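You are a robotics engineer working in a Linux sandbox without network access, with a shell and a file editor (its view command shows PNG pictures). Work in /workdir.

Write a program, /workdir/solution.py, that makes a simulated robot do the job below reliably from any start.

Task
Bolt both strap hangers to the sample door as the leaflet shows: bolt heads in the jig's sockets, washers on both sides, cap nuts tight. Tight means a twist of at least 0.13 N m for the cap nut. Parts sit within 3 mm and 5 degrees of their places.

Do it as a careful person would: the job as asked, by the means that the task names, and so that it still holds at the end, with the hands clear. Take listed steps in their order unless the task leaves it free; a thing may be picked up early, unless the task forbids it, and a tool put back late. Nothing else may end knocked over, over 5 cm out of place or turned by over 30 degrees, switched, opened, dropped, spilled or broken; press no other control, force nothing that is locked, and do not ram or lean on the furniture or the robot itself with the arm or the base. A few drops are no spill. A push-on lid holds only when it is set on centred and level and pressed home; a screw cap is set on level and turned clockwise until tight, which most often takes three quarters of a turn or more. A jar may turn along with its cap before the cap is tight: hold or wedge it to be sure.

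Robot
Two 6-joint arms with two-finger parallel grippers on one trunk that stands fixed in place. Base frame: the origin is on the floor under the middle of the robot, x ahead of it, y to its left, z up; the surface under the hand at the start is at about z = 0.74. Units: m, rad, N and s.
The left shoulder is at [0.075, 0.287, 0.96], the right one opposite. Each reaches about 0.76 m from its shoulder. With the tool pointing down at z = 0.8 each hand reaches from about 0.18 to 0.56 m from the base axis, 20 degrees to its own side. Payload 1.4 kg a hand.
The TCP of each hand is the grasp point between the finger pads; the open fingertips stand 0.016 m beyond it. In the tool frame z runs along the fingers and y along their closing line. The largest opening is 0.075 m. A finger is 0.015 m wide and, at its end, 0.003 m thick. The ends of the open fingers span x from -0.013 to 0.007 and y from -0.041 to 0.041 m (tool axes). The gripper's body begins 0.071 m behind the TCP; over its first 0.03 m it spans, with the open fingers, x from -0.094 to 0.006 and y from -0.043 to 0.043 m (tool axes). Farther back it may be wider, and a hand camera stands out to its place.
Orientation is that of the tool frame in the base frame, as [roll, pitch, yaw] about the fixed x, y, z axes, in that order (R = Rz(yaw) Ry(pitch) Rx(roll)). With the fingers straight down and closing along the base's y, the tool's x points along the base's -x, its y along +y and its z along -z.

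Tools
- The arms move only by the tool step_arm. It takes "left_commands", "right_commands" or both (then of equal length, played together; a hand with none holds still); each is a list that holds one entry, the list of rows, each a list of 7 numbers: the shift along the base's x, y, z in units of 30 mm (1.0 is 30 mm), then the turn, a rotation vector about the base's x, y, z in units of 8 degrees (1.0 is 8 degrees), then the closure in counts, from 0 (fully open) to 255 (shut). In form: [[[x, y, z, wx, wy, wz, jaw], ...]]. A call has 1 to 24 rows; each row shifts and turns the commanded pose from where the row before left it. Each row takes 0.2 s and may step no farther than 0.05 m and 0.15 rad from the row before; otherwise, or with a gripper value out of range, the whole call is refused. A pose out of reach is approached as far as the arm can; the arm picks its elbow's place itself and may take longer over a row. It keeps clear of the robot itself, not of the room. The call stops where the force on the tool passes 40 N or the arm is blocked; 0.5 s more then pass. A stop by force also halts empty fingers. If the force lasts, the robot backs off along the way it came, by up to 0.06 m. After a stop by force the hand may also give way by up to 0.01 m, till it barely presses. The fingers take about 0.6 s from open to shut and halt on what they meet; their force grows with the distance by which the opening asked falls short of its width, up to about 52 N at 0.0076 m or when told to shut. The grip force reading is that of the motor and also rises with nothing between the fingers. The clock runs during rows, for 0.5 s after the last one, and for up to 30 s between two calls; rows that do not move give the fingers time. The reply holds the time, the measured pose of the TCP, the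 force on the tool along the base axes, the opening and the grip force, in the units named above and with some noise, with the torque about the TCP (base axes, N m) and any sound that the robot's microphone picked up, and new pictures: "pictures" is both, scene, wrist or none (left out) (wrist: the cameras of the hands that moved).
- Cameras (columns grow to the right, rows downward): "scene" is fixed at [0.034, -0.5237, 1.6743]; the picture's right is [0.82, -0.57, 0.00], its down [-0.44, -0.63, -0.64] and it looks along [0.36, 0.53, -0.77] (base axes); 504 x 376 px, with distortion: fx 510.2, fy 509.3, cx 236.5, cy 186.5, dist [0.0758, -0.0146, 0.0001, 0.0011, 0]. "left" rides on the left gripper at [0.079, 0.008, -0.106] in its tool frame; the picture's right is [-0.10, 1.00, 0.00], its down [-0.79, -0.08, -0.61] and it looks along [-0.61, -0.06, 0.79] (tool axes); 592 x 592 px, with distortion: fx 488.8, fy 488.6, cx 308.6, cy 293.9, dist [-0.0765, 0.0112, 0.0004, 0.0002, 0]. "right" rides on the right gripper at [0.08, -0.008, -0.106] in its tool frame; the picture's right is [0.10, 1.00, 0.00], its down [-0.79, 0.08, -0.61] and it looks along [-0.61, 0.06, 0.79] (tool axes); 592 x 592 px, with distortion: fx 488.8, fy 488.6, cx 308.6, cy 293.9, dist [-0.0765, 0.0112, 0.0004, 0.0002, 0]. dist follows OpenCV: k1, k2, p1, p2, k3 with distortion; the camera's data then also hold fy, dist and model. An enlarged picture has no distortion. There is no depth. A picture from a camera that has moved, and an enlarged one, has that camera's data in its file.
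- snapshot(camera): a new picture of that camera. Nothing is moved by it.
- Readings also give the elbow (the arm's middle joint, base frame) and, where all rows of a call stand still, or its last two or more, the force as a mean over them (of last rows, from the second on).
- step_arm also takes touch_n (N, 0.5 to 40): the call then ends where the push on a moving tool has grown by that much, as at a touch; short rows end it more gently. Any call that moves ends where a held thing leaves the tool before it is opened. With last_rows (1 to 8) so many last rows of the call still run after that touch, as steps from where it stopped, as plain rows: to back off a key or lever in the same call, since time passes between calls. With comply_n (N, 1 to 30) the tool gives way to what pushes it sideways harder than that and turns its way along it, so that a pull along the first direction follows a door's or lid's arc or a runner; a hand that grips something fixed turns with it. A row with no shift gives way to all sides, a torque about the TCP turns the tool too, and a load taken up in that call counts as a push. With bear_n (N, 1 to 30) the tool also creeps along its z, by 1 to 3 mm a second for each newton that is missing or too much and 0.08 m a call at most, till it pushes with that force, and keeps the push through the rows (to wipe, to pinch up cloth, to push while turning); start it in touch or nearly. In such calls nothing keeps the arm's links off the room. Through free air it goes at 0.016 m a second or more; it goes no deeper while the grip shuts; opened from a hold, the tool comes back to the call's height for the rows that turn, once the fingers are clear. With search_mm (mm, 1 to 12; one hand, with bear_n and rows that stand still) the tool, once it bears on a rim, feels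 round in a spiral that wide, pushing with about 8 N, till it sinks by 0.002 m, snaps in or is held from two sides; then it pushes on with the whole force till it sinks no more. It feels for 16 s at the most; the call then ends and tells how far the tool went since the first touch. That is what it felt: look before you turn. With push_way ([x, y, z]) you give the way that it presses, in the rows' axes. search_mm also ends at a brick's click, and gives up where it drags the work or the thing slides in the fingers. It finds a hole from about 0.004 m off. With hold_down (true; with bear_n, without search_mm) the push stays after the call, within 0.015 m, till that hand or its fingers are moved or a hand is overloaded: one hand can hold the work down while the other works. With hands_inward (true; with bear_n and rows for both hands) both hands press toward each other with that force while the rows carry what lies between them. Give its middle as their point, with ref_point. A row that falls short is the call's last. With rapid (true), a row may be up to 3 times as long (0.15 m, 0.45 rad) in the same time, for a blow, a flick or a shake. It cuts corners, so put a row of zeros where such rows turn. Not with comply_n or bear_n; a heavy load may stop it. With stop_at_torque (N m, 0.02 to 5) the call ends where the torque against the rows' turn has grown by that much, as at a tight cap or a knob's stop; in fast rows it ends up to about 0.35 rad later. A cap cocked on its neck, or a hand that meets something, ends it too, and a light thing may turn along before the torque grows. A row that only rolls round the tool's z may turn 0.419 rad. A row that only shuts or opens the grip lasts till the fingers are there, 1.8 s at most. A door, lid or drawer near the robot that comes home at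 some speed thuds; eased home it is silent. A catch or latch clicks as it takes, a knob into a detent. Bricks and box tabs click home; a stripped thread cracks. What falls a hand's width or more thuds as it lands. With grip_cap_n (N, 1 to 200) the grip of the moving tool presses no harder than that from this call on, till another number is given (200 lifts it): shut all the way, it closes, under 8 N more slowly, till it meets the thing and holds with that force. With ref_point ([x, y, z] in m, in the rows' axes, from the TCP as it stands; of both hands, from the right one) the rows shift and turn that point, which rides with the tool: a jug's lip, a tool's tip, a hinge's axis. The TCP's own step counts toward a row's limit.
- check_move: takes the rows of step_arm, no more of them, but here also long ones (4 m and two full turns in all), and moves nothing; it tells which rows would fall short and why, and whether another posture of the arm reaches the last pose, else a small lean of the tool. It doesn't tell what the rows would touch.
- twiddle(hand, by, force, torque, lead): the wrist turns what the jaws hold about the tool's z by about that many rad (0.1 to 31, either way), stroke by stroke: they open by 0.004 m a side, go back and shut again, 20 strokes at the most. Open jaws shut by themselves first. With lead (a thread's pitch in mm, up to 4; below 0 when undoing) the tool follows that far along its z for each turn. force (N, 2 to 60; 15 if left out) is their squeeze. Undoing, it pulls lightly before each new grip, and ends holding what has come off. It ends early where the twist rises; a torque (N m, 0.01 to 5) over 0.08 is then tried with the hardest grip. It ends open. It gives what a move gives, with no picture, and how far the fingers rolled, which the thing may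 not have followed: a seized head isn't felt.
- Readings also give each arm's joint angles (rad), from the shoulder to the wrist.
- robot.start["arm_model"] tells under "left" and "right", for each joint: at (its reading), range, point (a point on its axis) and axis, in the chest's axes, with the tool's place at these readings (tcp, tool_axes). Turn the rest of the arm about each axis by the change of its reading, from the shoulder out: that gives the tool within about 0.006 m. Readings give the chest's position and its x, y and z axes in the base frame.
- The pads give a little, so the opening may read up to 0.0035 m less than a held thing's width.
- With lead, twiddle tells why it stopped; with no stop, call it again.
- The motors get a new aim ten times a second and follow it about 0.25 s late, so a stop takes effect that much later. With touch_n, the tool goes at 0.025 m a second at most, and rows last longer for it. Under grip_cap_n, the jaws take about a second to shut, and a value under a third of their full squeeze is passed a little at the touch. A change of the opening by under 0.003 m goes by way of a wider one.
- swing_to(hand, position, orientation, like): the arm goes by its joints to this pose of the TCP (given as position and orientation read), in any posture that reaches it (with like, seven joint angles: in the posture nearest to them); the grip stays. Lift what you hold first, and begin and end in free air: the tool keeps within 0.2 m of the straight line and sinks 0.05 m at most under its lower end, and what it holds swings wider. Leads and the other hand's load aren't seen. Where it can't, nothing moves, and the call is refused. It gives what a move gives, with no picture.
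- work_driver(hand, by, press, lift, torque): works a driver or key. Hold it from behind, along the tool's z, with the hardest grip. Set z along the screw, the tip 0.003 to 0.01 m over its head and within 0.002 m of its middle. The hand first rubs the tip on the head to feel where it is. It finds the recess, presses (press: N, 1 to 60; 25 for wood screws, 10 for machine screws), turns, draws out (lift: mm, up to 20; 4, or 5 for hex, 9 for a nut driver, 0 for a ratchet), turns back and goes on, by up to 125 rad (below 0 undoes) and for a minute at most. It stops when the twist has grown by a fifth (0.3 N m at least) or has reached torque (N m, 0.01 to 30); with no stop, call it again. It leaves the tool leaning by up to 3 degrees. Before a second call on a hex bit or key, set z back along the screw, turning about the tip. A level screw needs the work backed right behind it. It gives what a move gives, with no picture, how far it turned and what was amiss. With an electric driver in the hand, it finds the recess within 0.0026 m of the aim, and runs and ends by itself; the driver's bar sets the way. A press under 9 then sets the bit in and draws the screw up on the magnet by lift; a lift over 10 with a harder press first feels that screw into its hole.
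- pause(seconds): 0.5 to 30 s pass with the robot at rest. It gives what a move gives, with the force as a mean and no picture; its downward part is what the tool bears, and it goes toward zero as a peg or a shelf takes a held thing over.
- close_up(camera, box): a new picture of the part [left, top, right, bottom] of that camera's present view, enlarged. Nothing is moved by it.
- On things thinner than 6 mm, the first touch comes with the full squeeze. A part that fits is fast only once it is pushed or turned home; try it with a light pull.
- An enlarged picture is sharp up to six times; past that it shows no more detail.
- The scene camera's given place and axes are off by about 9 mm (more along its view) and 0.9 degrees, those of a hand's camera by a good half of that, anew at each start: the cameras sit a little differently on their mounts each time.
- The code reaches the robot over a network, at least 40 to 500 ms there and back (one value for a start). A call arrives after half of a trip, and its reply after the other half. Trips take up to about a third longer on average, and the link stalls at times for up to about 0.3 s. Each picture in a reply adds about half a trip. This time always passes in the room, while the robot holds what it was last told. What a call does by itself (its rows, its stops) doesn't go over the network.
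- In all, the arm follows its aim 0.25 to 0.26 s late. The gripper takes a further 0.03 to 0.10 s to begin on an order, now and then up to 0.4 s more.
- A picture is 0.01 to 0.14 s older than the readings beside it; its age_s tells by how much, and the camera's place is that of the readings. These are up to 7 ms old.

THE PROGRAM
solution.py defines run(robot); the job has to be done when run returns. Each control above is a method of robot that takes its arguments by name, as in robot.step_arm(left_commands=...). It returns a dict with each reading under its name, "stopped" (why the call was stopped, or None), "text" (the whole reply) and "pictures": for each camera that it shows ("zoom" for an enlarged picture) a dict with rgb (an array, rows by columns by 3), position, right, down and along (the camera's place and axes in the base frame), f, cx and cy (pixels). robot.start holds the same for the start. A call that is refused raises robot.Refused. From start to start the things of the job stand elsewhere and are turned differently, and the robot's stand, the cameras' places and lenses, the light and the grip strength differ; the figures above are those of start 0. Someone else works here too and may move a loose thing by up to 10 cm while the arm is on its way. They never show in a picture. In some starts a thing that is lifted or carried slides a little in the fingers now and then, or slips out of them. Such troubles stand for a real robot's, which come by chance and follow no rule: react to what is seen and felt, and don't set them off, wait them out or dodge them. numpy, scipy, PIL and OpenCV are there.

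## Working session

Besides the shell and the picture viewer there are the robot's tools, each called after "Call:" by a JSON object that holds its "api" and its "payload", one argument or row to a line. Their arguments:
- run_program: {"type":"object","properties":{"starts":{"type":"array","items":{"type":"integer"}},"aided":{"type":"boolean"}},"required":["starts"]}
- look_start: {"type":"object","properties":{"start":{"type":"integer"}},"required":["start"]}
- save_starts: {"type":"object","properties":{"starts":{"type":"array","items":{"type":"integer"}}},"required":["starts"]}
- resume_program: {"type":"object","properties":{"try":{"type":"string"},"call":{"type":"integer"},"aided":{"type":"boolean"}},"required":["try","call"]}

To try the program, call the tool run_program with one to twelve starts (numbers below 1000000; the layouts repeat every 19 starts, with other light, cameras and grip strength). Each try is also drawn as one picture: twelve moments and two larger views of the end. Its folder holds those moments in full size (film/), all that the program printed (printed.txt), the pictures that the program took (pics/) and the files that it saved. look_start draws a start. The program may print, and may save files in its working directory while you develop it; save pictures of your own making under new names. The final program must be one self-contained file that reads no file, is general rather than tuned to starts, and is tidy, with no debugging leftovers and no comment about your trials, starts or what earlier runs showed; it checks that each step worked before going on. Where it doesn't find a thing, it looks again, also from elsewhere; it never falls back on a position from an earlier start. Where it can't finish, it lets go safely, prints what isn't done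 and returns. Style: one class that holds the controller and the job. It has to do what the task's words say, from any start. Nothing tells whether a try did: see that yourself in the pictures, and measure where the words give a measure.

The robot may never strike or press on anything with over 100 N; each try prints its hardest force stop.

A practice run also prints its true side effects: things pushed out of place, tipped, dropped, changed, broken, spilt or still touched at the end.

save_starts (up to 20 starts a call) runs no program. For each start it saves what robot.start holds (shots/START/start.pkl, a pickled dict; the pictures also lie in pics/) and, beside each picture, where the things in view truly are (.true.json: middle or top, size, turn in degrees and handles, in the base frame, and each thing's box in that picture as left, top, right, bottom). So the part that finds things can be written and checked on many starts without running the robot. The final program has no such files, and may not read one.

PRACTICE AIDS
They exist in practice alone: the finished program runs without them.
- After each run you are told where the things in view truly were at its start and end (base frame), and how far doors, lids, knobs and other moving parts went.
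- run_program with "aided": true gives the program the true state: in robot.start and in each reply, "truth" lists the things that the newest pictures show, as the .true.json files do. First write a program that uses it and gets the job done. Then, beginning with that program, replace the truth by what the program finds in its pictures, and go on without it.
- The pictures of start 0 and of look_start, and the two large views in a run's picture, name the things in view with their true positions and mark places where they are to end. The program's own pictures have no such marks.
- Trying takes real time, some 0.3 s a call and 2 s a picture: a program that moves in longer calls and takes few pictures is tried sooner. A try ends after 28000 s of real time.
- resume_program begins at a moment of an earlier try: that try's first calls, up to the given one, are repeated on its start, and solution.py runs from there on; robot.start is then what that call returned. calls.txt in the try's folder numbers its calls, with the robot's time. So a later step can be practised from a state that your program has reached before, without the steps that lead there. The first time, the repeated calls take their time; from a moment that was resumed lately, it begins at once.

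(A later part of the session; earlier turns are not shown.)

```bash
cd /workdir; cat src/c_control.py
```

```text
class HangerJob:
    """The estimate of the scene, the control of both arms, and the job itself."""

    def __init__(self, robot):
        self.robot = robot
        self.setbacks = RuntimeError, np.linalg.LinAlgError, robot.Refused
        self.covariance = np.zeros((0, 0))
        self.things, self.watcher = [], None
        self.left, self.right = self.new_arm("left", 1), self.new_arm("right", -1)
        self.overview = self.new_camera("scene", None, spread(7, 12, 0.7, 0.7))
        self.table = self.new_thing("table")
        self.assume(self.table, flat(z=TABLE_Z), np.zeros(6))
        self.jig, self.board, self.door = map(self.new_thing, ("jig", "board", "door"))
        self.hangers = [self.new_thing("hanger") for _ in range(2)]
        for kind, place in ON_BOARD:
            self.new_thing(kind).on_board = flat(*np.array(place) * MM)

    # ------------------------------------------------------------ the estimate

    def new_errors(self, spreads):
        first = len(self.covariance)
        self.covariance = np.pad(self.covariance, (0, len(spreads)))
        self.covariance[first:, first:] = np.diag(spreads ** 2)
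        return slice(first, first + len(spreads))

    def new_thing(self, kind, solids=()):
        thing = Record(slot=self.new_errors(np.zeros(6)), kind=kind, solids=SHAPES.get(kind, solids),
                       pose=None, last=None, holder=None, on_board=None, place=None, run=None,
                       searches=0, fitted=False)
        self.things.append(thing)
        return thing

    def new_camera(self, name, arm, spreads):
        camera = self.new_thing(name)
        camera.lens = read_picture(self.robot.start["pictures"][name])
        camera.mount = camera.lens.read
        if arm:
            model = self.robot.start["arm_model"][name]
            axes = Rotation.from_matrix(np.transpose(model["tool_axes"])).as_matrix()
            camera.mount = inverse(raised(pose(model["tcp"], axes), arm.base[2, 3])) @ camera.lens.read
        self.attach(camera, arm, camera.mount, spreads)
        return camera

    def new_arm(self, name, side):
        arm = Record(name=name, side=side, base=flat(0.06, 0.3 * side, 0.96), held=None, load=NO_LOAD,
                     slot=self.new_errors(ERROR_SPREADS), errors=np.zeros(len(ERROR_SPREADS)),
                     slack=np.zeros(6), stiction=np.zeros((2, 6)), opening=WIDE_OPEN, gap=WIDE_OPEN)
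        arm.errors[SAG] = USUAL_SAG
        arm.rest = grip_pose((0.27, 0.36 * side, 0.95), 0, 0)
        arm.joints = self.joints_in(self.robot.start, arm)
        arm.aim = chain(arm.base, arm.joints)[0]
        arm.camera = self.new_camera(name, arm, spread(4.5, 5.5, 0.45, 0.45))
        arm.fingers = [self.new_thing("finger", finger(way)) for way in (-1, 1)]
        self.attach(self.new_thing("hand", HAND), arm, np.eye(4), np.zeros(6))
        self.set_fingers(arm)
        return arm

    def attach(self, thing, holder, T, spreads):
        """Gives a thing a pose on its holder, with an error of its own."""
        thing.pose, thing.holder = T, holder
        self.covariance[thing.slot] = self.covariance[:, thing.slot] = 0
        self.doubt(thing, spreads)

    def doubt(self, thing, spreads, about=np.eye(4)):
        """Adds to the error of a thing's pose, about a frame on the thing."""
        self.covariance[thing.slot, thing.slot] += twist_map(about) * spreads ** 2 @ twist_map(about).T

    def assume(self, thing, T, spreads, like=None, holder=None):
        """Takes a thing to be at T, as wrongly as another thing and by the spreads on top of that."""
        tool, tool_effect = self.locate_tool(holder)
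        rows = twist_map(inverse(T)) @ ((self.locate(like)[1] if like else 0) - tool_effect)
        shared = rows @ self.covariance
        self.covariance[thing.slot], self.covariance[:, thing.slot] = shared, shared.T
        self.covariance[thing.slot, thing.slot] = shared @ rows.T + np.diag(spreads ** 2)
        thing.pose, thing.holder = inverse(tool) @ T, holder

    def set_fingers(self, arm):
        for thing, way in zip(arm.fingers, (-1, 1)):
            self.attach(thing, arm, flat(y=way * arm.gap / 2), spread(0.25, 0.25, 0.25, 0.25))

    def true_chain(self, arm, joints):
        """Where the tool and the joints truly are, by the estimate, when the joints read so."""
        errors = arm.errors
        sag = errors[SAG] * gravity_torques(arm.base, joints, arm.load)
        tool, frames = chain(arm.base @ pose(*errors[BASE].reshape(2, 3)),
                             joints + arm.slack + errors[OFFSET] + errors[PLAY] + sag)
        return tool @ pose(*(errors[WRIST] + errors[DRIFT]).reshape(2, 3)), frames

    def locate_tool(self, arm):
        """The tool's pose and its motion for each error; the base frame's where there is no arm."""
        effect = np.zeros((6, len(self.covariance)))
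        if arm is None:
            return np.eye(4), effect
        tool, frames = self.true_chain(arm, arm.joints)
        turns = jacobian(frames, np.zeros(3))
        effect[:, arm.slot] = np.c_[turns, turns, turns * gravity_torques(arm.base, arm.joints, arm.load),
                                    twist_map(arm.base), twist_map(tool), twist_map(tool)]
        return tool, effect

    def locate(self, thing):
        tool, effect = self.locate_tool(thing.holder)
        effect[:, thing.slot] = twist_map(tool @ thing.pose)
        return tool @ thing.pose, effect

    def tool(self, arm):
        return self.true_chain(arm, arm.joints)[0]

    def where(self, thing):
        return self.tool(thing.holder) @ thing.pose if thing.holder else thing.pose

    def correct(self, change):
        for arm in (self.left, self.right):
            arm.errors = arm.errors + change[arm.slot]
        for thing in self.things:
            if thing.pose is not None:
                thing.pose = thing.pose @ pose(*change[thing.slot].reshape(2, 3))

    def belief(self):
        return (self.covariance.copy(), self.left.errors, self.right.errors,
                [(thing.pose, thing.holder) for thing in self.things])

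    def restore(self, belief):
        self.covariance, self.left.errors, self.right.errors = belief[0].copy(), belief[1], belief[2]
        for thing, state in zip(self.things, belief[3]):
            thing.pose, thing.holder = state

    def age(self, arm, steps):
        """Follows the joints' backlash through a motion, and forgets the errors that don't last."""
        for step in steps:
            arm.slack = np.clip(arm.slack - step, -BACKLASH, BACKLASH)
        travel = np.abs(steps).sum(0)
        kept = np.ones(len(ERROR_SPREADS))
        kept[PLAY] = np.exp(-(travel + 0.05 * travel.sum()) / (10 * MRAD))
        kept[DRIFT] = np.exp(-norm(travel) / 0.6)
        arm.errors = arm.errors * kept
        self.covariance[arm.slot] *= kept[:, None]
        self.covariance[:, arm.slot] *= kept
        self.covariance[arm.slot, arm.slot] += np.diag((1 - kept ** 2) * ERROR_SPREADS ** 2)

    # ------------------------------------------------------------ seeing

    def photograph(self, camera, point=None, width=None):
        """A picture, enlarged so that it shows that width around a point if one is given."""
        lens, zoom = camera.lens, 1
        if width:
            seen = apply(inverse(self.where(camera)), point)
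            zoom = min(6, lens.size.min() * seen[2] / (width * lens.focal[0]))
        if zoom > 1.2:
            half = lens.size / zoom / 2
            middle = np.clip(project(lens, seen), half, lens.size - half)
            corners = [float(v) for v in np.r_[middle - half, middle + half]]
            data = self.robot.close_up(camera=camera.kind, box=corners)["pictures"]["zoom"]
        else:
            data = self.robot.snapshot(camera=camera.kind)["pictures"][camera.kind]
        picture = read_picture(data)
        picture.camera, arm = camera, camera.holder
        if arm:
            arm.joints = refined(arm.base, arm.joints, picture.read @ inverse(camera.mount), 0.15 * MRAD)
        return picture

    def scene(self, camera, group=()):
        """All known things as the camera has them, those of the group first."""
        view = inverse(self.where(camera))
        others = [t for t in self.things if t.solids and t.pose is not None and t not in group]
        return bodies(view, [(thing, self.where(thing)) for thing in [*group, *others]], len(group))

    def match(self, picture, group, slack=25, needed=0.4, fewest=8):
        """Corrects the estimate by a group's edges if the needed share shows; gives the surplus, or 0."""
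        before, camera = self.belief(), picture.camera
        marks = outline(picture, self.scene(camera, group))
        group = [thing for index, thing in enumerate(group) if (marks.owner == index).sum() >= 8]
        total = np.zeros(len(self.covariance))
        for reach in (0, 8, 4):
            marks = outline(picture, self.scene(camera, group))
            if len(marks.owner) < (fewest if reach else 8):
                surplus = 0.0
                break
            view, view_effect = self.locate(camera)
            effect = np.concatenate([twist_map(inverse(view)) @ (self.locate(t)[1] - view_effect) for t in group])
            gain = self.covariance @ effect.T
            covariance = effect @ gain
            blocks = {i: slice(6 * i, 6 * i + 6) for i in np.unique(marks.owner)}
            for index, block in blocks.items():
                covariance[block, block] += match_limits(picture, marks.points[marks.owner == index])
            if reach:
                edges, widths = edge_candidates(picture, marks, reach), np.geomspace(reach / 2, reach / 6, 6)
            else:
                block = blocks[np.bincount(marks.owner).argmax()]
                motion = rough_match(picture, marks, covariance[block, block], slack)
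                offsets = (marks.across * (marks.motion @ motion)).sum(1)[:, None]
                edges, widths = (offsets, np.ones_like(offsets)), (100, 20, 5, 2)
            pull, information, weights = fine_match(marks, *edges, covariance, effect @ total, widths)
            self.correct(gain @ pull - total)
            total, surplus = gain @ pull, (weights - needed).sum()
            picture.marks, picture.weights = marks, weights  # DEV
        if surplus <= 0:
            self.restore(before)
            return 0.0
        self.covariance -= gain @ np.linalg.solve(np.eye(len(pull)) + information @ covariance, information @ gain.T)
        self.covariance = (self.covariance + self.covariance.T) / 2
        return surplus

    def standing(self):
        return [thing for thing in self.things if thing.solids and thing.pose is not None and not thing.holder]

    def take_bearings(self, picture, without=()):
        """Matches the hand's own fingers and all that stands still."""
        if picture.camera.holder:
            self.match(picture, picture.camera.holder.fingers)
        self.match(picture, [thing for thing in self.standing() if thing not in without], slack=40, needed=0.3)

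    def look(self, camera, *group, at=None, width=None):
        """Takes a picture and tells whether the group shows near where it should be."""
        picture = self.photograph(camera, at, width)
        self.take_bearings(picture, group)
        return bool(group) and self.match(picture, group) > 0

    def best_guess(self, picture, group, guesses, slack, needed, fewest=8, least=0.0):
        """Keeps the best matching of several guesses at the group's poses, favouring the earlier ones."""
        before = best = self.belief()
        most = 0.0
        for guess in guesses:
            self.restore(before)
            guess()
            surplus = self.match(picture, group, slack, needed, fewest)
            if surplus > max(1.15 * most, least):
                best, most = self.belief(), surplus
        self.restore(best)
        return most

    def heights(self, points):
        """How high the things that stand still reach, over or under each point."""
        eye = pose((0.5, 0, 100), TOOL_DOWN)
        rays = apply(inverse(eye), points.reshape(-1, 3))
        depth = cast(bodies(inverse(eye), [(t, t.pose) for t in self.standing()]), rays / rays[:, 2:])[0]
        return eye[2, 3] - depth.reshape(points.shape[:-1])

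    def poses_on(self, picture, thing, centre, radius, lies):
        """Scored poses, each one of the lies shifted on the level of the centre, at which a thing seems to show."""
        size = max(norm(apply(lies[0], piece.corners)[:, :2]).max() for piece in thing.solids)
        cell, height = np.clip(size / 45, 1 * MM, 3 * MM), FACE_HEIGHTS[thing.kind] * MM
        view = inverse(self.where(picture.camera))

        def pixels_around(middle, half):
            steps = np.arange(-int(half / cell), int(half / cell) + 1) * cell
            points = middle + np.stack(np.broadcast_arrays(steps[:, None], steps, 0.0), -1)
            return points, project(picture, apply(view, points + height * UP))

        def drawn(scene, pixels):
            _, colour, owner = cast(scene, rays_through(picture, pixels.reshape(-1, 2)))
            return colour.reshape(*pixels.shape[:2], 3), owner.reshape(pixels.shape[:2])

        points, pixels = pixels_around(centre, radius + size)
        known = [body for body in self.scene(picture.camera) if body.kind in ROBOT_PARTS + SMALL_PARTS]
        valid = in_frame(picture, pixels) & (drawn(known, pixels)[1] < 0)
        allowed = (norm(points - centre) < radius) & (np.abs(self.heights(points) - centre[2]) < 6 * MM)
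        if not (valid & allowed).any():
            return []
        middle = points[valid & allowed].mean(0)
        for other in self.things:
            if other.kind == thing.kind and other is not thing and other.pose is not None:
                allowed &= norm(points[..., :2] - self.where(other)[:2, 3]) > np.clip(size / 3, 15 * MM, None)
        image = relief(sample(cv2.GaussianBlur(picture.rgb, (0, 0), 1), pixels), valid, 0.3 * size / cell + 4)
        pixels, found = pixels_around(middle, 1.15 * size + 25 * MM)[1], []
        for lie in lies:
            T = shifted(lie, middle)
            placed = [(self.table, flat(z=centre[2])), (thing, T)] + [(t, T @ at) for t, at in self.riders(thing)]
            colour = drawn(bodies(view, placed), pixels)[0]
            pattern = relief(colour, np.ones(colour.shape[:2], bool), 0.3 * size / cell + 4)
            score = likeness(image, valid, cv2.GaussianBlur(pattern, (0, 0), 1)) * allowed
            peaks = (score == cv2.dilate(score, np.ones((11, 11)))) & (score > 0.25)
            found += [(value, shifted(lie, point)) for value, point in zip(score[peaks], points[peaks])]
        return apart(found, 6 * cell, 6)

    def likely_poses(self, picture, thing, centre, radius, yaw, askew):
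        """Scored poses for a thing on the bench near a centre; one that may lie askew may lie on other things."""
        supports = self.standing() if askew else [self.table]
        return [pair for support in supports for height in SHELVES.get(support.kind, ())
                for rest, turns in RESTS[thing.kind]
                for pair in self.poses_on(picture, thing, np.r_[centre[:2], support.pose[2, 3] + height * MM], radius,
                                          [flat(yaw=yaw + angle * DEG) @ rest for angle in turns])]

    def riders(self, thing):
        """The parts that are still on the board, and their places on it."""
        return [(part, part.on_board) for part in self.things if thing is self.board and part.on_board is not None]

    def find(self, picture, thing, centre, radius, yaw, askew=0.0):
        """Searches a picture for a thing within a radius of the centre, and tells whether it is there."""
        def lay(T):
            self.assume(thing, T, spread(0, 0, 0.08 + askew, 0.08 + askew))
            self.doubt(thing, spread(40, 0.15 + min(3 * askew, 4), 0, 10), inverse(T) @ flat(*T[:3, 3]))
            for part, at in self.riders(thing):
                self.assume(part, T @ at, spread(0.5, 0.1, 0.2, 0.1), like=thing)

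        guesses = [partial(lay, T) for _, T in self.likely_poses(picture, thing, centre, radius, yaw, askew)]
        group = [thing] + [part for part, _ in self.riders(thing)]
        return self.best_guess(picture, group, guesses, slack=8, needed=0.52, fewest=45, least=5) > 0

    def find_small(self, picture, part, centre, radius, yaw, askew):
        """Like find, for a part that can only be told from others in an enlarged picture."""
        for _, T in apart(self.likely_poses(picture, part, centre, radius, yaw, askew), 30 * MM, 4):
            spot = apply(T, part.solids[-1].middle * 0.8)
            enlarged = self.photograph(picture.camera, spot, 0.13)
            self.take_bearings(enlarged)
            if self.find(enlarged, part, spot, 30 * MM, yaw, askew):
                return True
        return False

    # ------------------------------------------------------------ moving

    @staticmethod
    def joints_in(reply, arm):
        angles = np.array(reply[arm.name + "_joint angles"])[[0, 1, 3, 4, 5, 6]] - (0, 0, 0, 0, np.pi / 2, 0)
        joints = angles * np.array([-arm.side, 1, 1, 1, -arm.side, -arm.side])
        read = pose(reply[arm.name + "_position"],
                    Rotation.from_euler("xyz", reply[arm.name + "_orientation"]).as_matrix())
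        return refined(arm.base, joints, read, 0.4 * MRAD)

    def friction(self, arm, joints):
        """The aim at which the joints rest with no push either way, and the lead that moves them."""
        tool, frames = self.true_chain(arm, joints)
        own = gravity_torques(arm.base, joints, NO_LOAD)
        carried = -jacobian(frames, apply(tool, arm.load[1]))[2] * arm.load[0]
        return joints - DROOP_PER_LOAD * own - carried / STIFFNESS, LEAD + LEAD_PER_LOAD * np.abs(own + carried)

    def play(self, arm, aims, openings=None, steps=None, **options):
        """Sends the joints' aims, one a row, and takes in the readings."""
        openings, before = [arm.opening] * len(aims) if openings is None else openings, arm.joints
        for first in range(0, len(aims), 24):
            rows, aim = [], arm.aim
            for joints, opening in zip(aims[first:first + 24], openings[first:]):
                step = np.round(difference(chain(arm.base, joints)[0], aim) / ROW_GRAIN) * ROW_GRAIN
                rows.append(np.r_[step / ROW_UNITS, np.clip(255 * (1 - opening / WIDE_OPEN), 0, 255)].tolist())
                aim = advanced(aim, step)
            reply = self.robot.step_arm(**{arm.name + "_commands": [rows]}, rapid=True, **options)
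            arm.aim, arm.aimed, arm.opening = aim, joints, opening
            arm.joints = self.joints_in(reply, arm)
            stop = reply["stopped"] or (np.abs(arm.aimed - arm.joints).max() > 0.2 and "it fell short")
            if stop:
                arm.aim, arm.aimed = chain(arm.base, arm.joints)[0], arm.joints
                break
        self.reply = reply  # DEV
        self.age(arm, [arm.joints - before] if steps is None or stop else steps)
        if abs(reply[arm.name + "_finger_gap"] - arm.gap) > 0.25 * MM:
            arm.gap = reply[arm.name + "_finger_gap"]
            self.set_fingers(arm)
        if stop and not reply["stopped"]:
            self.swing(arm, arm.aim)
        if stop and "stop_at_torque" not in options:
            raise RuntimeError(f"the {arm.name} arm was stopped: {stop}")
        return reply

    def swing(self, arm, goal):
        """Goes to a pose as read; from then on the arm's aim is known exactly."""
        angles = Rotation.from_matrix(goal[:3, :3]).as_euler("xyz")
        reply = self.robot.swing_to(hand=arm.name, position=goal[:3, 3].tolist(), orientation=angles.tolist())
        joints = self.joints_in(reply, arm)
        self.age(arm, [joints - arm.joints])
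        arm.joints, arm.aimed, arm.aim = joints, joints, goal
        return reply

    def solve(self, arm, goal, joints):
        for _ in range(25):
            moved = np.clip(joints + joint_step(*self.true_chain(arm, joints), goal), LOWEST, HIGHEST)
            if np.abs(moved - joints).max() < 0.1 * MRAD:
                break
            joints = moved
        return moved

    def follow(self, arm, poses, opening=None, **options):
        """Takes the tool through poses, a row each, with every joint's aim leading it by its friction."""
        path = [arm.joints]
        for goal in poses:
            joints = self.solve(arm, goal, path[-1])
            path += list(np.linspace(path[-1], joints, int(np.abs(joints - path[-1]).max() / 0.2) + 2)[1:])
        steps, aims = np.diff(path, axis=0), []
        if opening is not None:
            arm.opening, aims = opening, [arm.aimed]
        for joints, step in zip(path[1:], steps):
            rest, lead = self.friction(arm, joints)
            aims.append(rest + lead * np.clip(step / (0.2 * MRAD), -1, 1))
        self.last_path = path  # DEV
        return self.play(arm, aims + [aims[-1], aims[-1], rest], steps=steps, **options)

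    def move(self, arm, *goals, pace=1.0, **options):
        """Straight lines to each goal in turn, starting and ending softly."""
        poses = [self.tool(arm)]
        for goal in goals:
            start, way = poses[-1], difference(goal, poses[-1])
            rows = int(max(norm(way[:3]) / 0.035, norm(way[3:]) / 0.1) / pace) + 2
            poses += [advanced(start, way * share) for share in eased(rows)]
        return self.follow(arm, poses[1:], **options)

    def pulse(self, arm, turns):
        """Turns joints by a little: by a short push past their friction, or else by a held one."""
        rest, lead = self.friction(arm, arm.joints)
        before, ways, sizes = arm.joints, np.sign(turns), np.abs(turns)
        learnt = (ways > 0).astype(int), np.arange(6)
        lead = lead + arm.stiction[learnt]
        short = sizes < 9 * MRAD
        pushes = [] if short.all() else [np.where(short, 0, lead + push) for push in ramp(sizes)[:-1]]
        pushes.append(lead + np.where(short, PULSE_START + sizes / PULSE_GAIN, sizes))
        self.play(arm, [rest + ways * push for push in pushes] + [rest + np.where(short, 0, turns)])
        lacking = np.clip(sizes - ways * (arm.joints - before), -4 * MRAD, 4 * MRAD)
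        arm.stiction[learnt] += np.where(short, 0.2 / PULSE_GAIN, 0.5) * lacking
        arm.stiction = np.clip(arm.stiction, -8 * MRAD, 14 * MRAD)

    def sinking(self, arm, point):
        """How a point on the tool moves for each metre that the shoulder alone lowers it."""
        way = jacobian(self.true_chain(arm, arm.joints)[1], point)[:, 1]
        return way / -way[2]

    def trim(self, arm, on_tool, goal, tolerance, tries=10):
        """Pulses a pose on the tool to the line along which the shoulder would lower it to the goal."""
        for count in range(tries + 1):
            tool, frames = self.true_chain(arm, arm.joints)
            T = tool @ on_tool
            measure = np.eye(6)
            measure[:2, 2] = self.sinking(arm, T[:3, 3])[:2]
            measure /= tolerance[:, None]
            miss = measure @ difference(goal, T)
            if max(norm(miss[:2]), np.abs(miss).max()) < 1 or count == tries:
                return count
            self.pulse(arm, cheapest_turns(measure @ jacobian(frames, T[:3, 3]), miss))

    def lower(self, arm, depth):
        """Lowers the tool by the shoulder alone, so that it presses only lightly on what it meets.

        Where the tool stays short, the push is tried a little harder.
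        """
        tool, frames = self.true_chain(arm, arm.joints)
        lever, way = -jacobian(frames, tool[:3, 3])[2, 1], np.sign(depth) * np.eye(6)[1]
        rest, lead = self.friction(arm, arm.joints)
        start, whole, done = arm.joints, abs(depth) / lever, 0.0
        for extra in np.array([0, 5, 10]) * MRAD:
            self.play(arm, [rest + way * (done + lead + extra + push) for push in ramp(whole - done)]
                      + [rest + way * whole])
            done = way @ (arm.joints - start)
            if (whole - done) * lever < 1.8 * MM:
                break

    def set_jaws(self, arm, opening, rows=3, **options):
        """Moves the fingers, while the arm's aim comes round to what its load asks for."""
        aims = np.linspace(arm.aimed, self.friction(arm, arm.joints)[0], rows + 1)
        openings = np.linspace(arm.opening, opening, rows + 1)
        self.play(arm, [*aims[1:], aims[-1]], [*openings[1:], opening], **options)
```

```bash
cd /workdir; sed -n 1,340p src/d_job.py
```

```text
    # ------------------------------------------------------------ reaching

    def other(self, arm):
        return self.right if arm is self.left else self.left

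    @staticmethod
    def bearing(arm, point):
        return np.arctan2(point[1] - arm.base[1, 3], point[0] - arm.base[0, 3])

    def elbow_at(self, arm, goal):
        """How far the elbow is bent at a goal; 0 where the arm can't get there with room to spare."""
        joints = self.solve(arm, goal, np.array([self.bearing(arm, goal[:3, 3]), 0.8, 1.4, 0.3, 0, 0]))
        miss = difference(goal, self.true_chain(arm, joints)[0])
        clear = (goal @ arm.camera.mount)[0, 3] > CLEAR_OF_TRUNK and (np.abs(joints) < HIGHEST - 0.05).all()
        return joints[2] if clear and norm(miss) < 0.003 else 0

    def grip_point(self, part, T=None):
        return apply(self.where(part) if T is None else T, np.array(GRIP_POINTS[part.kind]) * MM)

    def heading(self, arm, part, T):
        """The way in which the hand leans out over a part at T: along a long one, else outward or past the trunk."""
        if part.kind in LOADS:
            return yaw_of(T)
        outward = self.bearing(arm, T[:3, 3])
        aside = np.arccos(np.clip((T[0, 3] - CLEAR_OF_TRUNK) / CAMERA_TRAIL, 0, 1))
        if aside and part.kind in SIX_SIDED:
            aside += 30 * DEG
        return np.copysign(max(abs(outward), aside), outward)

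    def elbow_for(self, arm, part, T, lean):
        """How far the elbow is bent where the hand grips a part at T, however the part's flats are turned."""
        point, heading = self.grip_point(part, T), self.heading(arm, part, T)
        turns = (-30, 0, 30) if part.kind in SIX_SIDED else (0,)
        return min(self.elbow_at(arm, grip_pose(point, heading + angle * DEG, lean)) for angle in turns)

    def lean_for(self, arm, part, T):
        """The least lean with which the arm grips a part at T with its elbow well bent."""
        for lean in np.arange(15, 49, 3):
            if self.elbow_for(arm, part, T, lean * DEG) > np.interp(lean, (27, 48), (1.1, 0.575)):
                return lean * DEG
        return np.inf

    def lean_between(self, arm, part, T):
        """A lean that serves both where a part lies and at T."""
        tipped = part.pose[2, 0] * (part.kind in LOADS)
        lean = max(self.lean_for(arm, part, part.pose), self.lean_for(arm, part, T) + tipped)
        if lean == np.inf:
            raise LookupError(f"a {part.kind} lies out of reach")
        return lean

    def travel(self, arm, goal, height=TRAVEL_Z):
        """Up, across and down to a goal."""
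        start = self.tool(arm)
        if norm(difference(goal, start)[:2]) < 25 * MM:
            self.move(arm, goal)
        else:
            self.move(arm, *[raised(T, height - T[2, 3]) for T in (start, goal) if T[2, 3] < height - 5 * MM], goal,
                      pace=0.5 if arm.load[0] else 1)

    def park(self, arm):
        if norm(difference(arm.rest, self.tool(arm))[:3]) > 0.04:
            self.travel(arm, arm.rest)

    # ------------------------------------------------------------ finding

    def survey(self):
        """Finds the jig, the board, the door and the hangers."""
        for arm in (self.left, self.right):
            self.swing(arm, arm.rest)
        wanted = [(self.board, (0.48, -0.2), 0), (self.jig, (0.55, 0.05), 0), (self.door, (0.46, 0.35), 0),
                  *[(hanger, (0.74, 0.35), np.pi / 2) for hanger in self.hangers]]
        views = [(self.right, 0.29, -0.22, 0), (self.right, 0.40, -0.03, 12), (self.left, 0.36, 0.35, 0),
                 (self.left, 0.50, 0.38, 10), (self.left, 0.42, 0.10, -8)]
        for arm, x, y, yaw in views:
            self.park(self.other(arm))
            self.travel(arm, grip_pose((x, y, VIEW_Z), yaw * DEG, 10 * DEG))
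            picture = self.photograph(arm.camera)
            self.take_bearings(picture)
            for thing, centre, heading in wanted:
                if thing.pose is None and norm(np.subtract(centre, (x + 0.15, y))) < 0.15:
                    self.find(picture, thing, centre, 0.18, heading)
        for thing, centre, heading in wanted:
            if thing.pose is None:
                self.seek(thing, np.array(centre), 0.25, heading)
        self.park(self.left)
        self.look(self.overview)

    def view(self, point):
        """Brings a hand to where its camera looks down at a point, and gives that camera."""
        arm = self.left if point[1] > 0.05 else self.right
        self.park(self.other(arm))
        arm.opening, outward = WIDE_OPEN, self.bearing(arm, point)
        x, y = point[:2] - 0.15 * np.array([np.cos(outward), np.sin(outward)])
        self.travel(arm, grip_pose((np.clip(x, 0.25, 0.48), np.clip(y, -0.4, 0.38), VIEW_Z), outward, 10 * DEG))
        return arm.camera

    def seek(self, thing, centre, radius, yaw, askew=0.0):
        """Looks for a thing around a centre, from as many places as it takes; after a setback, from a new one first."""
        thing.pose = thing.holder = None
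        find = self.find_small if thing.kind in SMALL_PARTS else self.find
        thing.searches += askew > 0
        for aside in [*np.roll(ASIDES, min(1 - thing.searches, 0), 0), *2.5 * ASIDES[1:]]:
            picture = self.photograph(self.view(centre[:2] + aside))
            self.take_bearings(picture)
            if find(picture, thing, centre[:2] + aside / 2, radius + norm(aside) / 2, yaw, askew):
                return
        raise LookupError(f"a {thing.kind} is not to be found")

    def shows_at_place(self, part, T):
        """Looks from above for a part that was last at T, over its place: it may be down in it, or have caught."""
        picture = self.photograph(self.view(T[:3, 3]), T[:3, 3], None if part.kind in LOADS else 0.11)
        self.take_bearings(picture, [part])
        guesses = [partial(self.assume, part, at, spreads, self.jig)
                   for spreads in (spread(1, 0.5, 1, 2), spread(3, 4, 4, 6))
                   for at in (pose(self.seat(part)[:3, 3], T[:3, :3]), T)]
        return self.best_guess(picture, [part], guesses, 40, 0.42) > 0

    def portray(self, arm, part, width):
        middle = apply(self.where(part), part.solids[-1].middle * 0.6)
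        return self.photograph(arm.camera, middle, None if part.kind in LOADS else width)

    def inspect(self, arm, part, width=0.075):
        picture = self.portray(arm, part, width)
        self.take_bearings(picture, [part])
        return self.match(picture, [part])

    def measure_flats(self, arm, part):
        """Finds how a six-sided part is turned about its axis."""
        def spin(angle):
            self.assume(part, self.where(part) @ flat(yaw=angle), spread(0.1, 0.05, 0.1, 6), part, part.holder)

        picture = self.photograph(arm.camera, apply(self.where(part), 12 * MM * UP), 0.06)
        self.take_bearings(picture, [part])
        self.best_guess(picture, [part], [partial(spin, a) for a in np.array([0, -12, 12, -24, 24]) * DEG], 25, 0.4)

    def stand_by(self, arm, part):
        """Brings the other hand to where its camera sees a part's place from the side."""
        helper = self.other(arm)
        helper.opening = WIDE_OPEN
        if part is self.door:
            point, heading, lean = (-0.065, helper.side * 0.21, 0.10), 55 * DEG, 28 * DEG
        else:
            point, heading, lean = (-0.06, helper.side * 0.13, 0.13), 65 * DEG, 25 * DEG
        goal = self.jig.pose @ grip_pose(point, arm.side * heading, lean)
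        if norm(difference(goal, self.tool(helper))[:3]) > 0.02:
            self.travel(helper, goal)
            self.look(helper.camera)
        self.watcher = helper

    def watch(self, part):
        """Looks at a part from the side, if a hand stands by for that, and tells whether it shows."""
        if not self.watcher:
            return False
        if part is self.door:
            seen = self.look(self.watcher.camera, part)
            return self.look(self.overview, part, at=apply(self.jig.pose, BOLT_TIP * UP), width=0.33) or seen
        fingers = part.holder.fingers if part.holder else []
        return self.look(self.watcher.camera, part, *fingers, at=self.grip_point(part),
                         width=0.22 if part.kind in LOADS else 0.11)

    # ------------------------------------------------------------ handling

    def approach(self, arm, part, heading, lean):
        """Brings the open jaws down around a part; for one that lies low, until they touch down."""
        def grip(height=0.0):
            point = self.grip_point(part) + 5 * MM * (part.pose[:3, 2] - UP) + lies_flat * 2.5 * MM * UP
            return advanced(grip_pose(point, heading, lean), -height * self.sinking(arm, point))

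        lies_flat = part.kind == "washer" and part.on_board is None
        low = lies_flat or self.fallen(part)
        self.note("PICK", arm.name, part.kind, part.pose[:3, 3] / MM, round(heading / DEG), round(lean / DEG))  # DEV
        arm.opening, arm.stiction, self.watcher = GRIP_WIDTHS[part.kind] + 16 * MM, 0.7 * arm.stiction, None
        self.park(self.other(arm))
        self.travel(arm, raised(grip(), 40 * MM))
        self.doubt(part, spread(0.5, 0.05, 0.1, 0))
        if not self.inspect(arm, part, 0.14):
            raise RuntimeError(f"a {part.kind} is not where it was")
        if part.kind == "nut" and not low:
            self.measure_flats(arm, part)
            heading += wrap(yaw_of(part.pose) - heading, 60 * DEG)
        self.move(arm, grip(8 * MM))
        for _ in range(3):
            if not self.inspect(arm, part):
                raise RuntimeError(f"a {part.kind} is not where it was")
            if not self.trim(arm, np.eye(4), grip(7 * MM), spread(1, 3.5, 2, 2)):
                break
        self.lower(arm, self.tool(arm)[2, 3] - grip()[2, 3] + low * 2 * MM)
        if not low:
            self.trim(arm, np.eye(4), grip(), spread(1.5, 2, 3, 3), 4)

    def lift(self, arm, part):
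        """Shuts the jaws on a part and lifts it."""
        self.set_jaws(arm, GRIP_WIDTHS[part.kind] - (12 if part.kind in LOADS else 5) * MM, rows=5)
        self.assume(part, part.pose, spread(0.7, 0.15, 1.5, 2), part, arm)
        part.pose[1, 3] -= self.grip_point(part, part.pose)[1]
        arm.held, part.on_board = part, None
        self.check_hold(arm)
        self.move(arm, raised(self.tool(arm), 30 * MM), pace=0.25)
        self.check_hold(arm)

    def pick(self, arm, part, T):
        """Picks a part up that is to go to T."""
        self.approach(arm, part, self.heading(arm, part, part.pose), self.lean_between(arm, part, T))
        self.lift(arm, part)
        if part.kind == "bolt":
            self.measure_flats(arm, part)

    def fallen(self, part):
        return tilt_of(self.where(part)) > 45 * DEG

    def stand_up(self, part):
        """Stands a fallen bolt or nut up, or else turns it so that a hand can reach over it to its foot."""
        foot = np.arctan2(-part.pose[1, 2], -part.pose[0, 2])
        for heading, lean in ((foot, 45 * DEG), (foot + np.pi, 35 * DEG)):
            goal = grip_pose(self.grip_point(part), heading, lean)
            arm = max(self.left, self.right, key=lambda hand: self.elbow_at(hand, goal))
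            if self.elbow_at(arm, goal) > 0.6:
                self.park(arm)
                self.approach(arm, part, heading, lean)
                self.lift(arm, part)
                self.lay_down(arm)
                return
        raise LookupError(f"a {part.kind} lies out of reach")

    def grips(self, arm):
        return bool(arm.held) and arm.gap > GRIP_WIDTHS[arm.held.kind] - 4 * MM

    def shows_held(self, arm, width):
        """Sees where the held part is; it may have slid in the fingers."""
        part = arm.held
        picture = self.portray(arm, part, width)
        self.take_bearings(picture)
        slides = [partial(self.doubt, part, spreads, pose(self.grip_point(part, np.eye(4))))
                  for spreads in (spread(0.05, 0.15, 0.2, 0.1), spread(0.3, 2, 1.5, 0.5), spread(0.7, 5, 4, 2))]
        seen = self.best_guess(picture, [part], slides[:1], 25, 0.68) or self.best_guess(picture, [part], slides, 60, 0.4)
        seen = self.watch(part) or seen
        weight, centre = LOADS.get(part.kind, NO_LOAD)
        arm.load = weight, apply(part.pose, centre)
        return seen

    def check_hold(self, arm, width=0.075):
        if not self.grips(arm):
            raise RuntimeError(f"a {arm.held.kind} is not in the hand")
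        if not self.shows_held(arm, width):
            raise RuntimeError(f"a {arm.held.kind} does not show in the hand")

    def carry(self, arm, T, height=TRAVEL_Z, watched=False):
        self.travel(arm, T @ inverse(arm.held.pose), height)
        if watched:
            self.stand_by(arm, arm.held)
        self.check_hold(arm, 0.16)

    def facing(self, arm, T, period=None):
        """The turn of T about its z, by whole periods if given, that has the holding hand point outward."""
        off = wrap(self.bearing(arm, T[:3, 3]) - heading_of(T @ inverse(arm.held.pose)))
        return off - wrap(off, period) if period else off

    def lower_to(self, arm, height):
        self.lower(arm, self.where(arm.held)[2, 3] - height)

    def let_go(self, arm, T, spreads, like=None):
        """Opens the hand, lifts it clear, and tells whether the part has settled at T."""
        part, arm.load = arm.held, NO_LOAD
        if part.kind in LOADS:
            self.set_jaws(arm, arm.opening)
        self.set_jaws(arm, GRIP_WIDTHS[part.kind] + 14 * MM, rows=5)
        self.assume(part, T, spreads, like)
        arm.held = None
        self.move(arm, raised(self.tool(arm), 25 * MM), pace=0.4)
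        T0 = inverse(self.where(self.jig)) @ T  # DEV
        seen = [self.inspect(arm, part, 0.09), self.watch(part)]
        self.note("RESULT", part.kind, seen, difference(inverse(self.where(self.jig)) @ self.where(part), T0) / spread(1, 1, 1, 1))  # DEV
        return any(seen)

    def lay_by(self, part):
        return self.jig.pose @ LARGE_LAY_BYS.get(part.kind, LAY_BY)

    def lay_down(self, arm):
        """Sets the held part down on a free place on the bench, as upright as the hand can get it."""
        part, self.watcher = arm.held, None
        T = self.lay_by(part)
        self.park(self.other(arm))
        if part.kind not in LOADS:
            T = T @ flat(yaw=self.facing(arm, T))
        lean = lean_of(T @ inverse(part.pose))
        upright = 0 < lean < 70 * DEG
        if not upright:
            self.park(arm)
            hand = grip_pose(UP, self.bearing(arm, T[:3, 3]) - arm.side * np.pi / 2, (35 if lean > 0 else -42) * DEG)
            T = pose(T[:3, 3], (hand @ part.pose)[:3, :3])
            T = raised(T, -(part.solids[0].corners @ T[2, :3]).min())
        self.travel(arm, raised(T, 12 * MM) @ inverse(part.pose), 0.89 if part is self.door else TRAVEL_Z)
        self.shows_held(arm, 0.16)
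        self.trim(arm, part.pose, raised(T, 10 * MM), spread(8, 6, 2, 10), 4)
        self.lower_to(arm, T[2, 3] - 2 * MM)
        T = shifted(T, difference(self.where(part), T)[:3] * (1, 1, 0))
        if not (self.let_go(arm, T, spread(2.5, 0.1, 0.2, 3)) and upright) or part.kind in LOADS:
            self.seek(part, T[:3, 3], 0.06, yaw_of(T))

    def take(self, arm, part, T):
        """Gets a part into a hand, by way of a lay-by where it has fallen over or lies too far off or too near."""
        for _ in range(5):
            if self.fallen(part):
                self.stand_up(part)
                continue
            own, others = (self.lean_for(hand, part, part.pose) for hand in (arm, self.other(arm)))
            porter = self.other(arm) if own > max(37 * DEG, others) and part is not self.door else arm
            if porter is arm and self.elbow_for(arm, part, part.pose, self.lean_between(arm, part, T)):
                self.pick(arm, part, T)
                return
            self.pick(porter, part, self.lay_by(part))
            self.lay_down(porter)
        raise RuntimeError(f"a {part.kind} does not come to lie well")

    def fetch(self, hanger):
        """Pinches a far hanger's strap from the side, which reaches farther, and drags it near on its wheel."""
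        def pinch(at, back=0.0):
            return at @ flat(y=back) @ pose(rotation=(20 * DEG, 0, 0)) @ SIDEWAYS

        def spot():
            return flat(*apply(self.where(hanger), (50 * MM, edge, 2.2 * MM)), heading + np.pi / 2)

        def sighted(back):
            if not self.look(arm.camera, hanger):
                raise RuntimeError("a hanger is not where it was")
            return pinch(raised(spot(), -2.5 * MM), back)

        arm, at = self.left, self.where(hanger)
        outward, across = self.bearing(arm, self.grip_point(hanger)), yaw_of(at) - np.pi / 2
        heading = across + np.clip(np.clip(across, outward, outward + 20 * DEG) - across, -25 * DEG, 25 * DEG)
        for edge in np.array([-5, -1, 3, 6]) * MM:
            if self.elbow_at(arm, pinch(spot())) > 0.8:
                break
        if not self.elbow_at(arm, pinch(spot())):
            raise LookupError("a hanger lies out of reach")
        self.note("FETCH", at[:3, 3] / MM, round(across / DEG), round(heading / DEG), edge / MM, self.elbow_at(arm, pinch(spot())))  # DEV
        arm.opening, self.watcher = 24 * MM, None
        self.park(self.right)
        self.travel(arm, raised(pinch(spot(), 50 * MM), 20 * MM))
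        for back, tolerance, tries in ((34 * MM, spread(3, 1.5, 2, 2), 8), (0.0, spread(4, 2, 3, 3), 3)):
```

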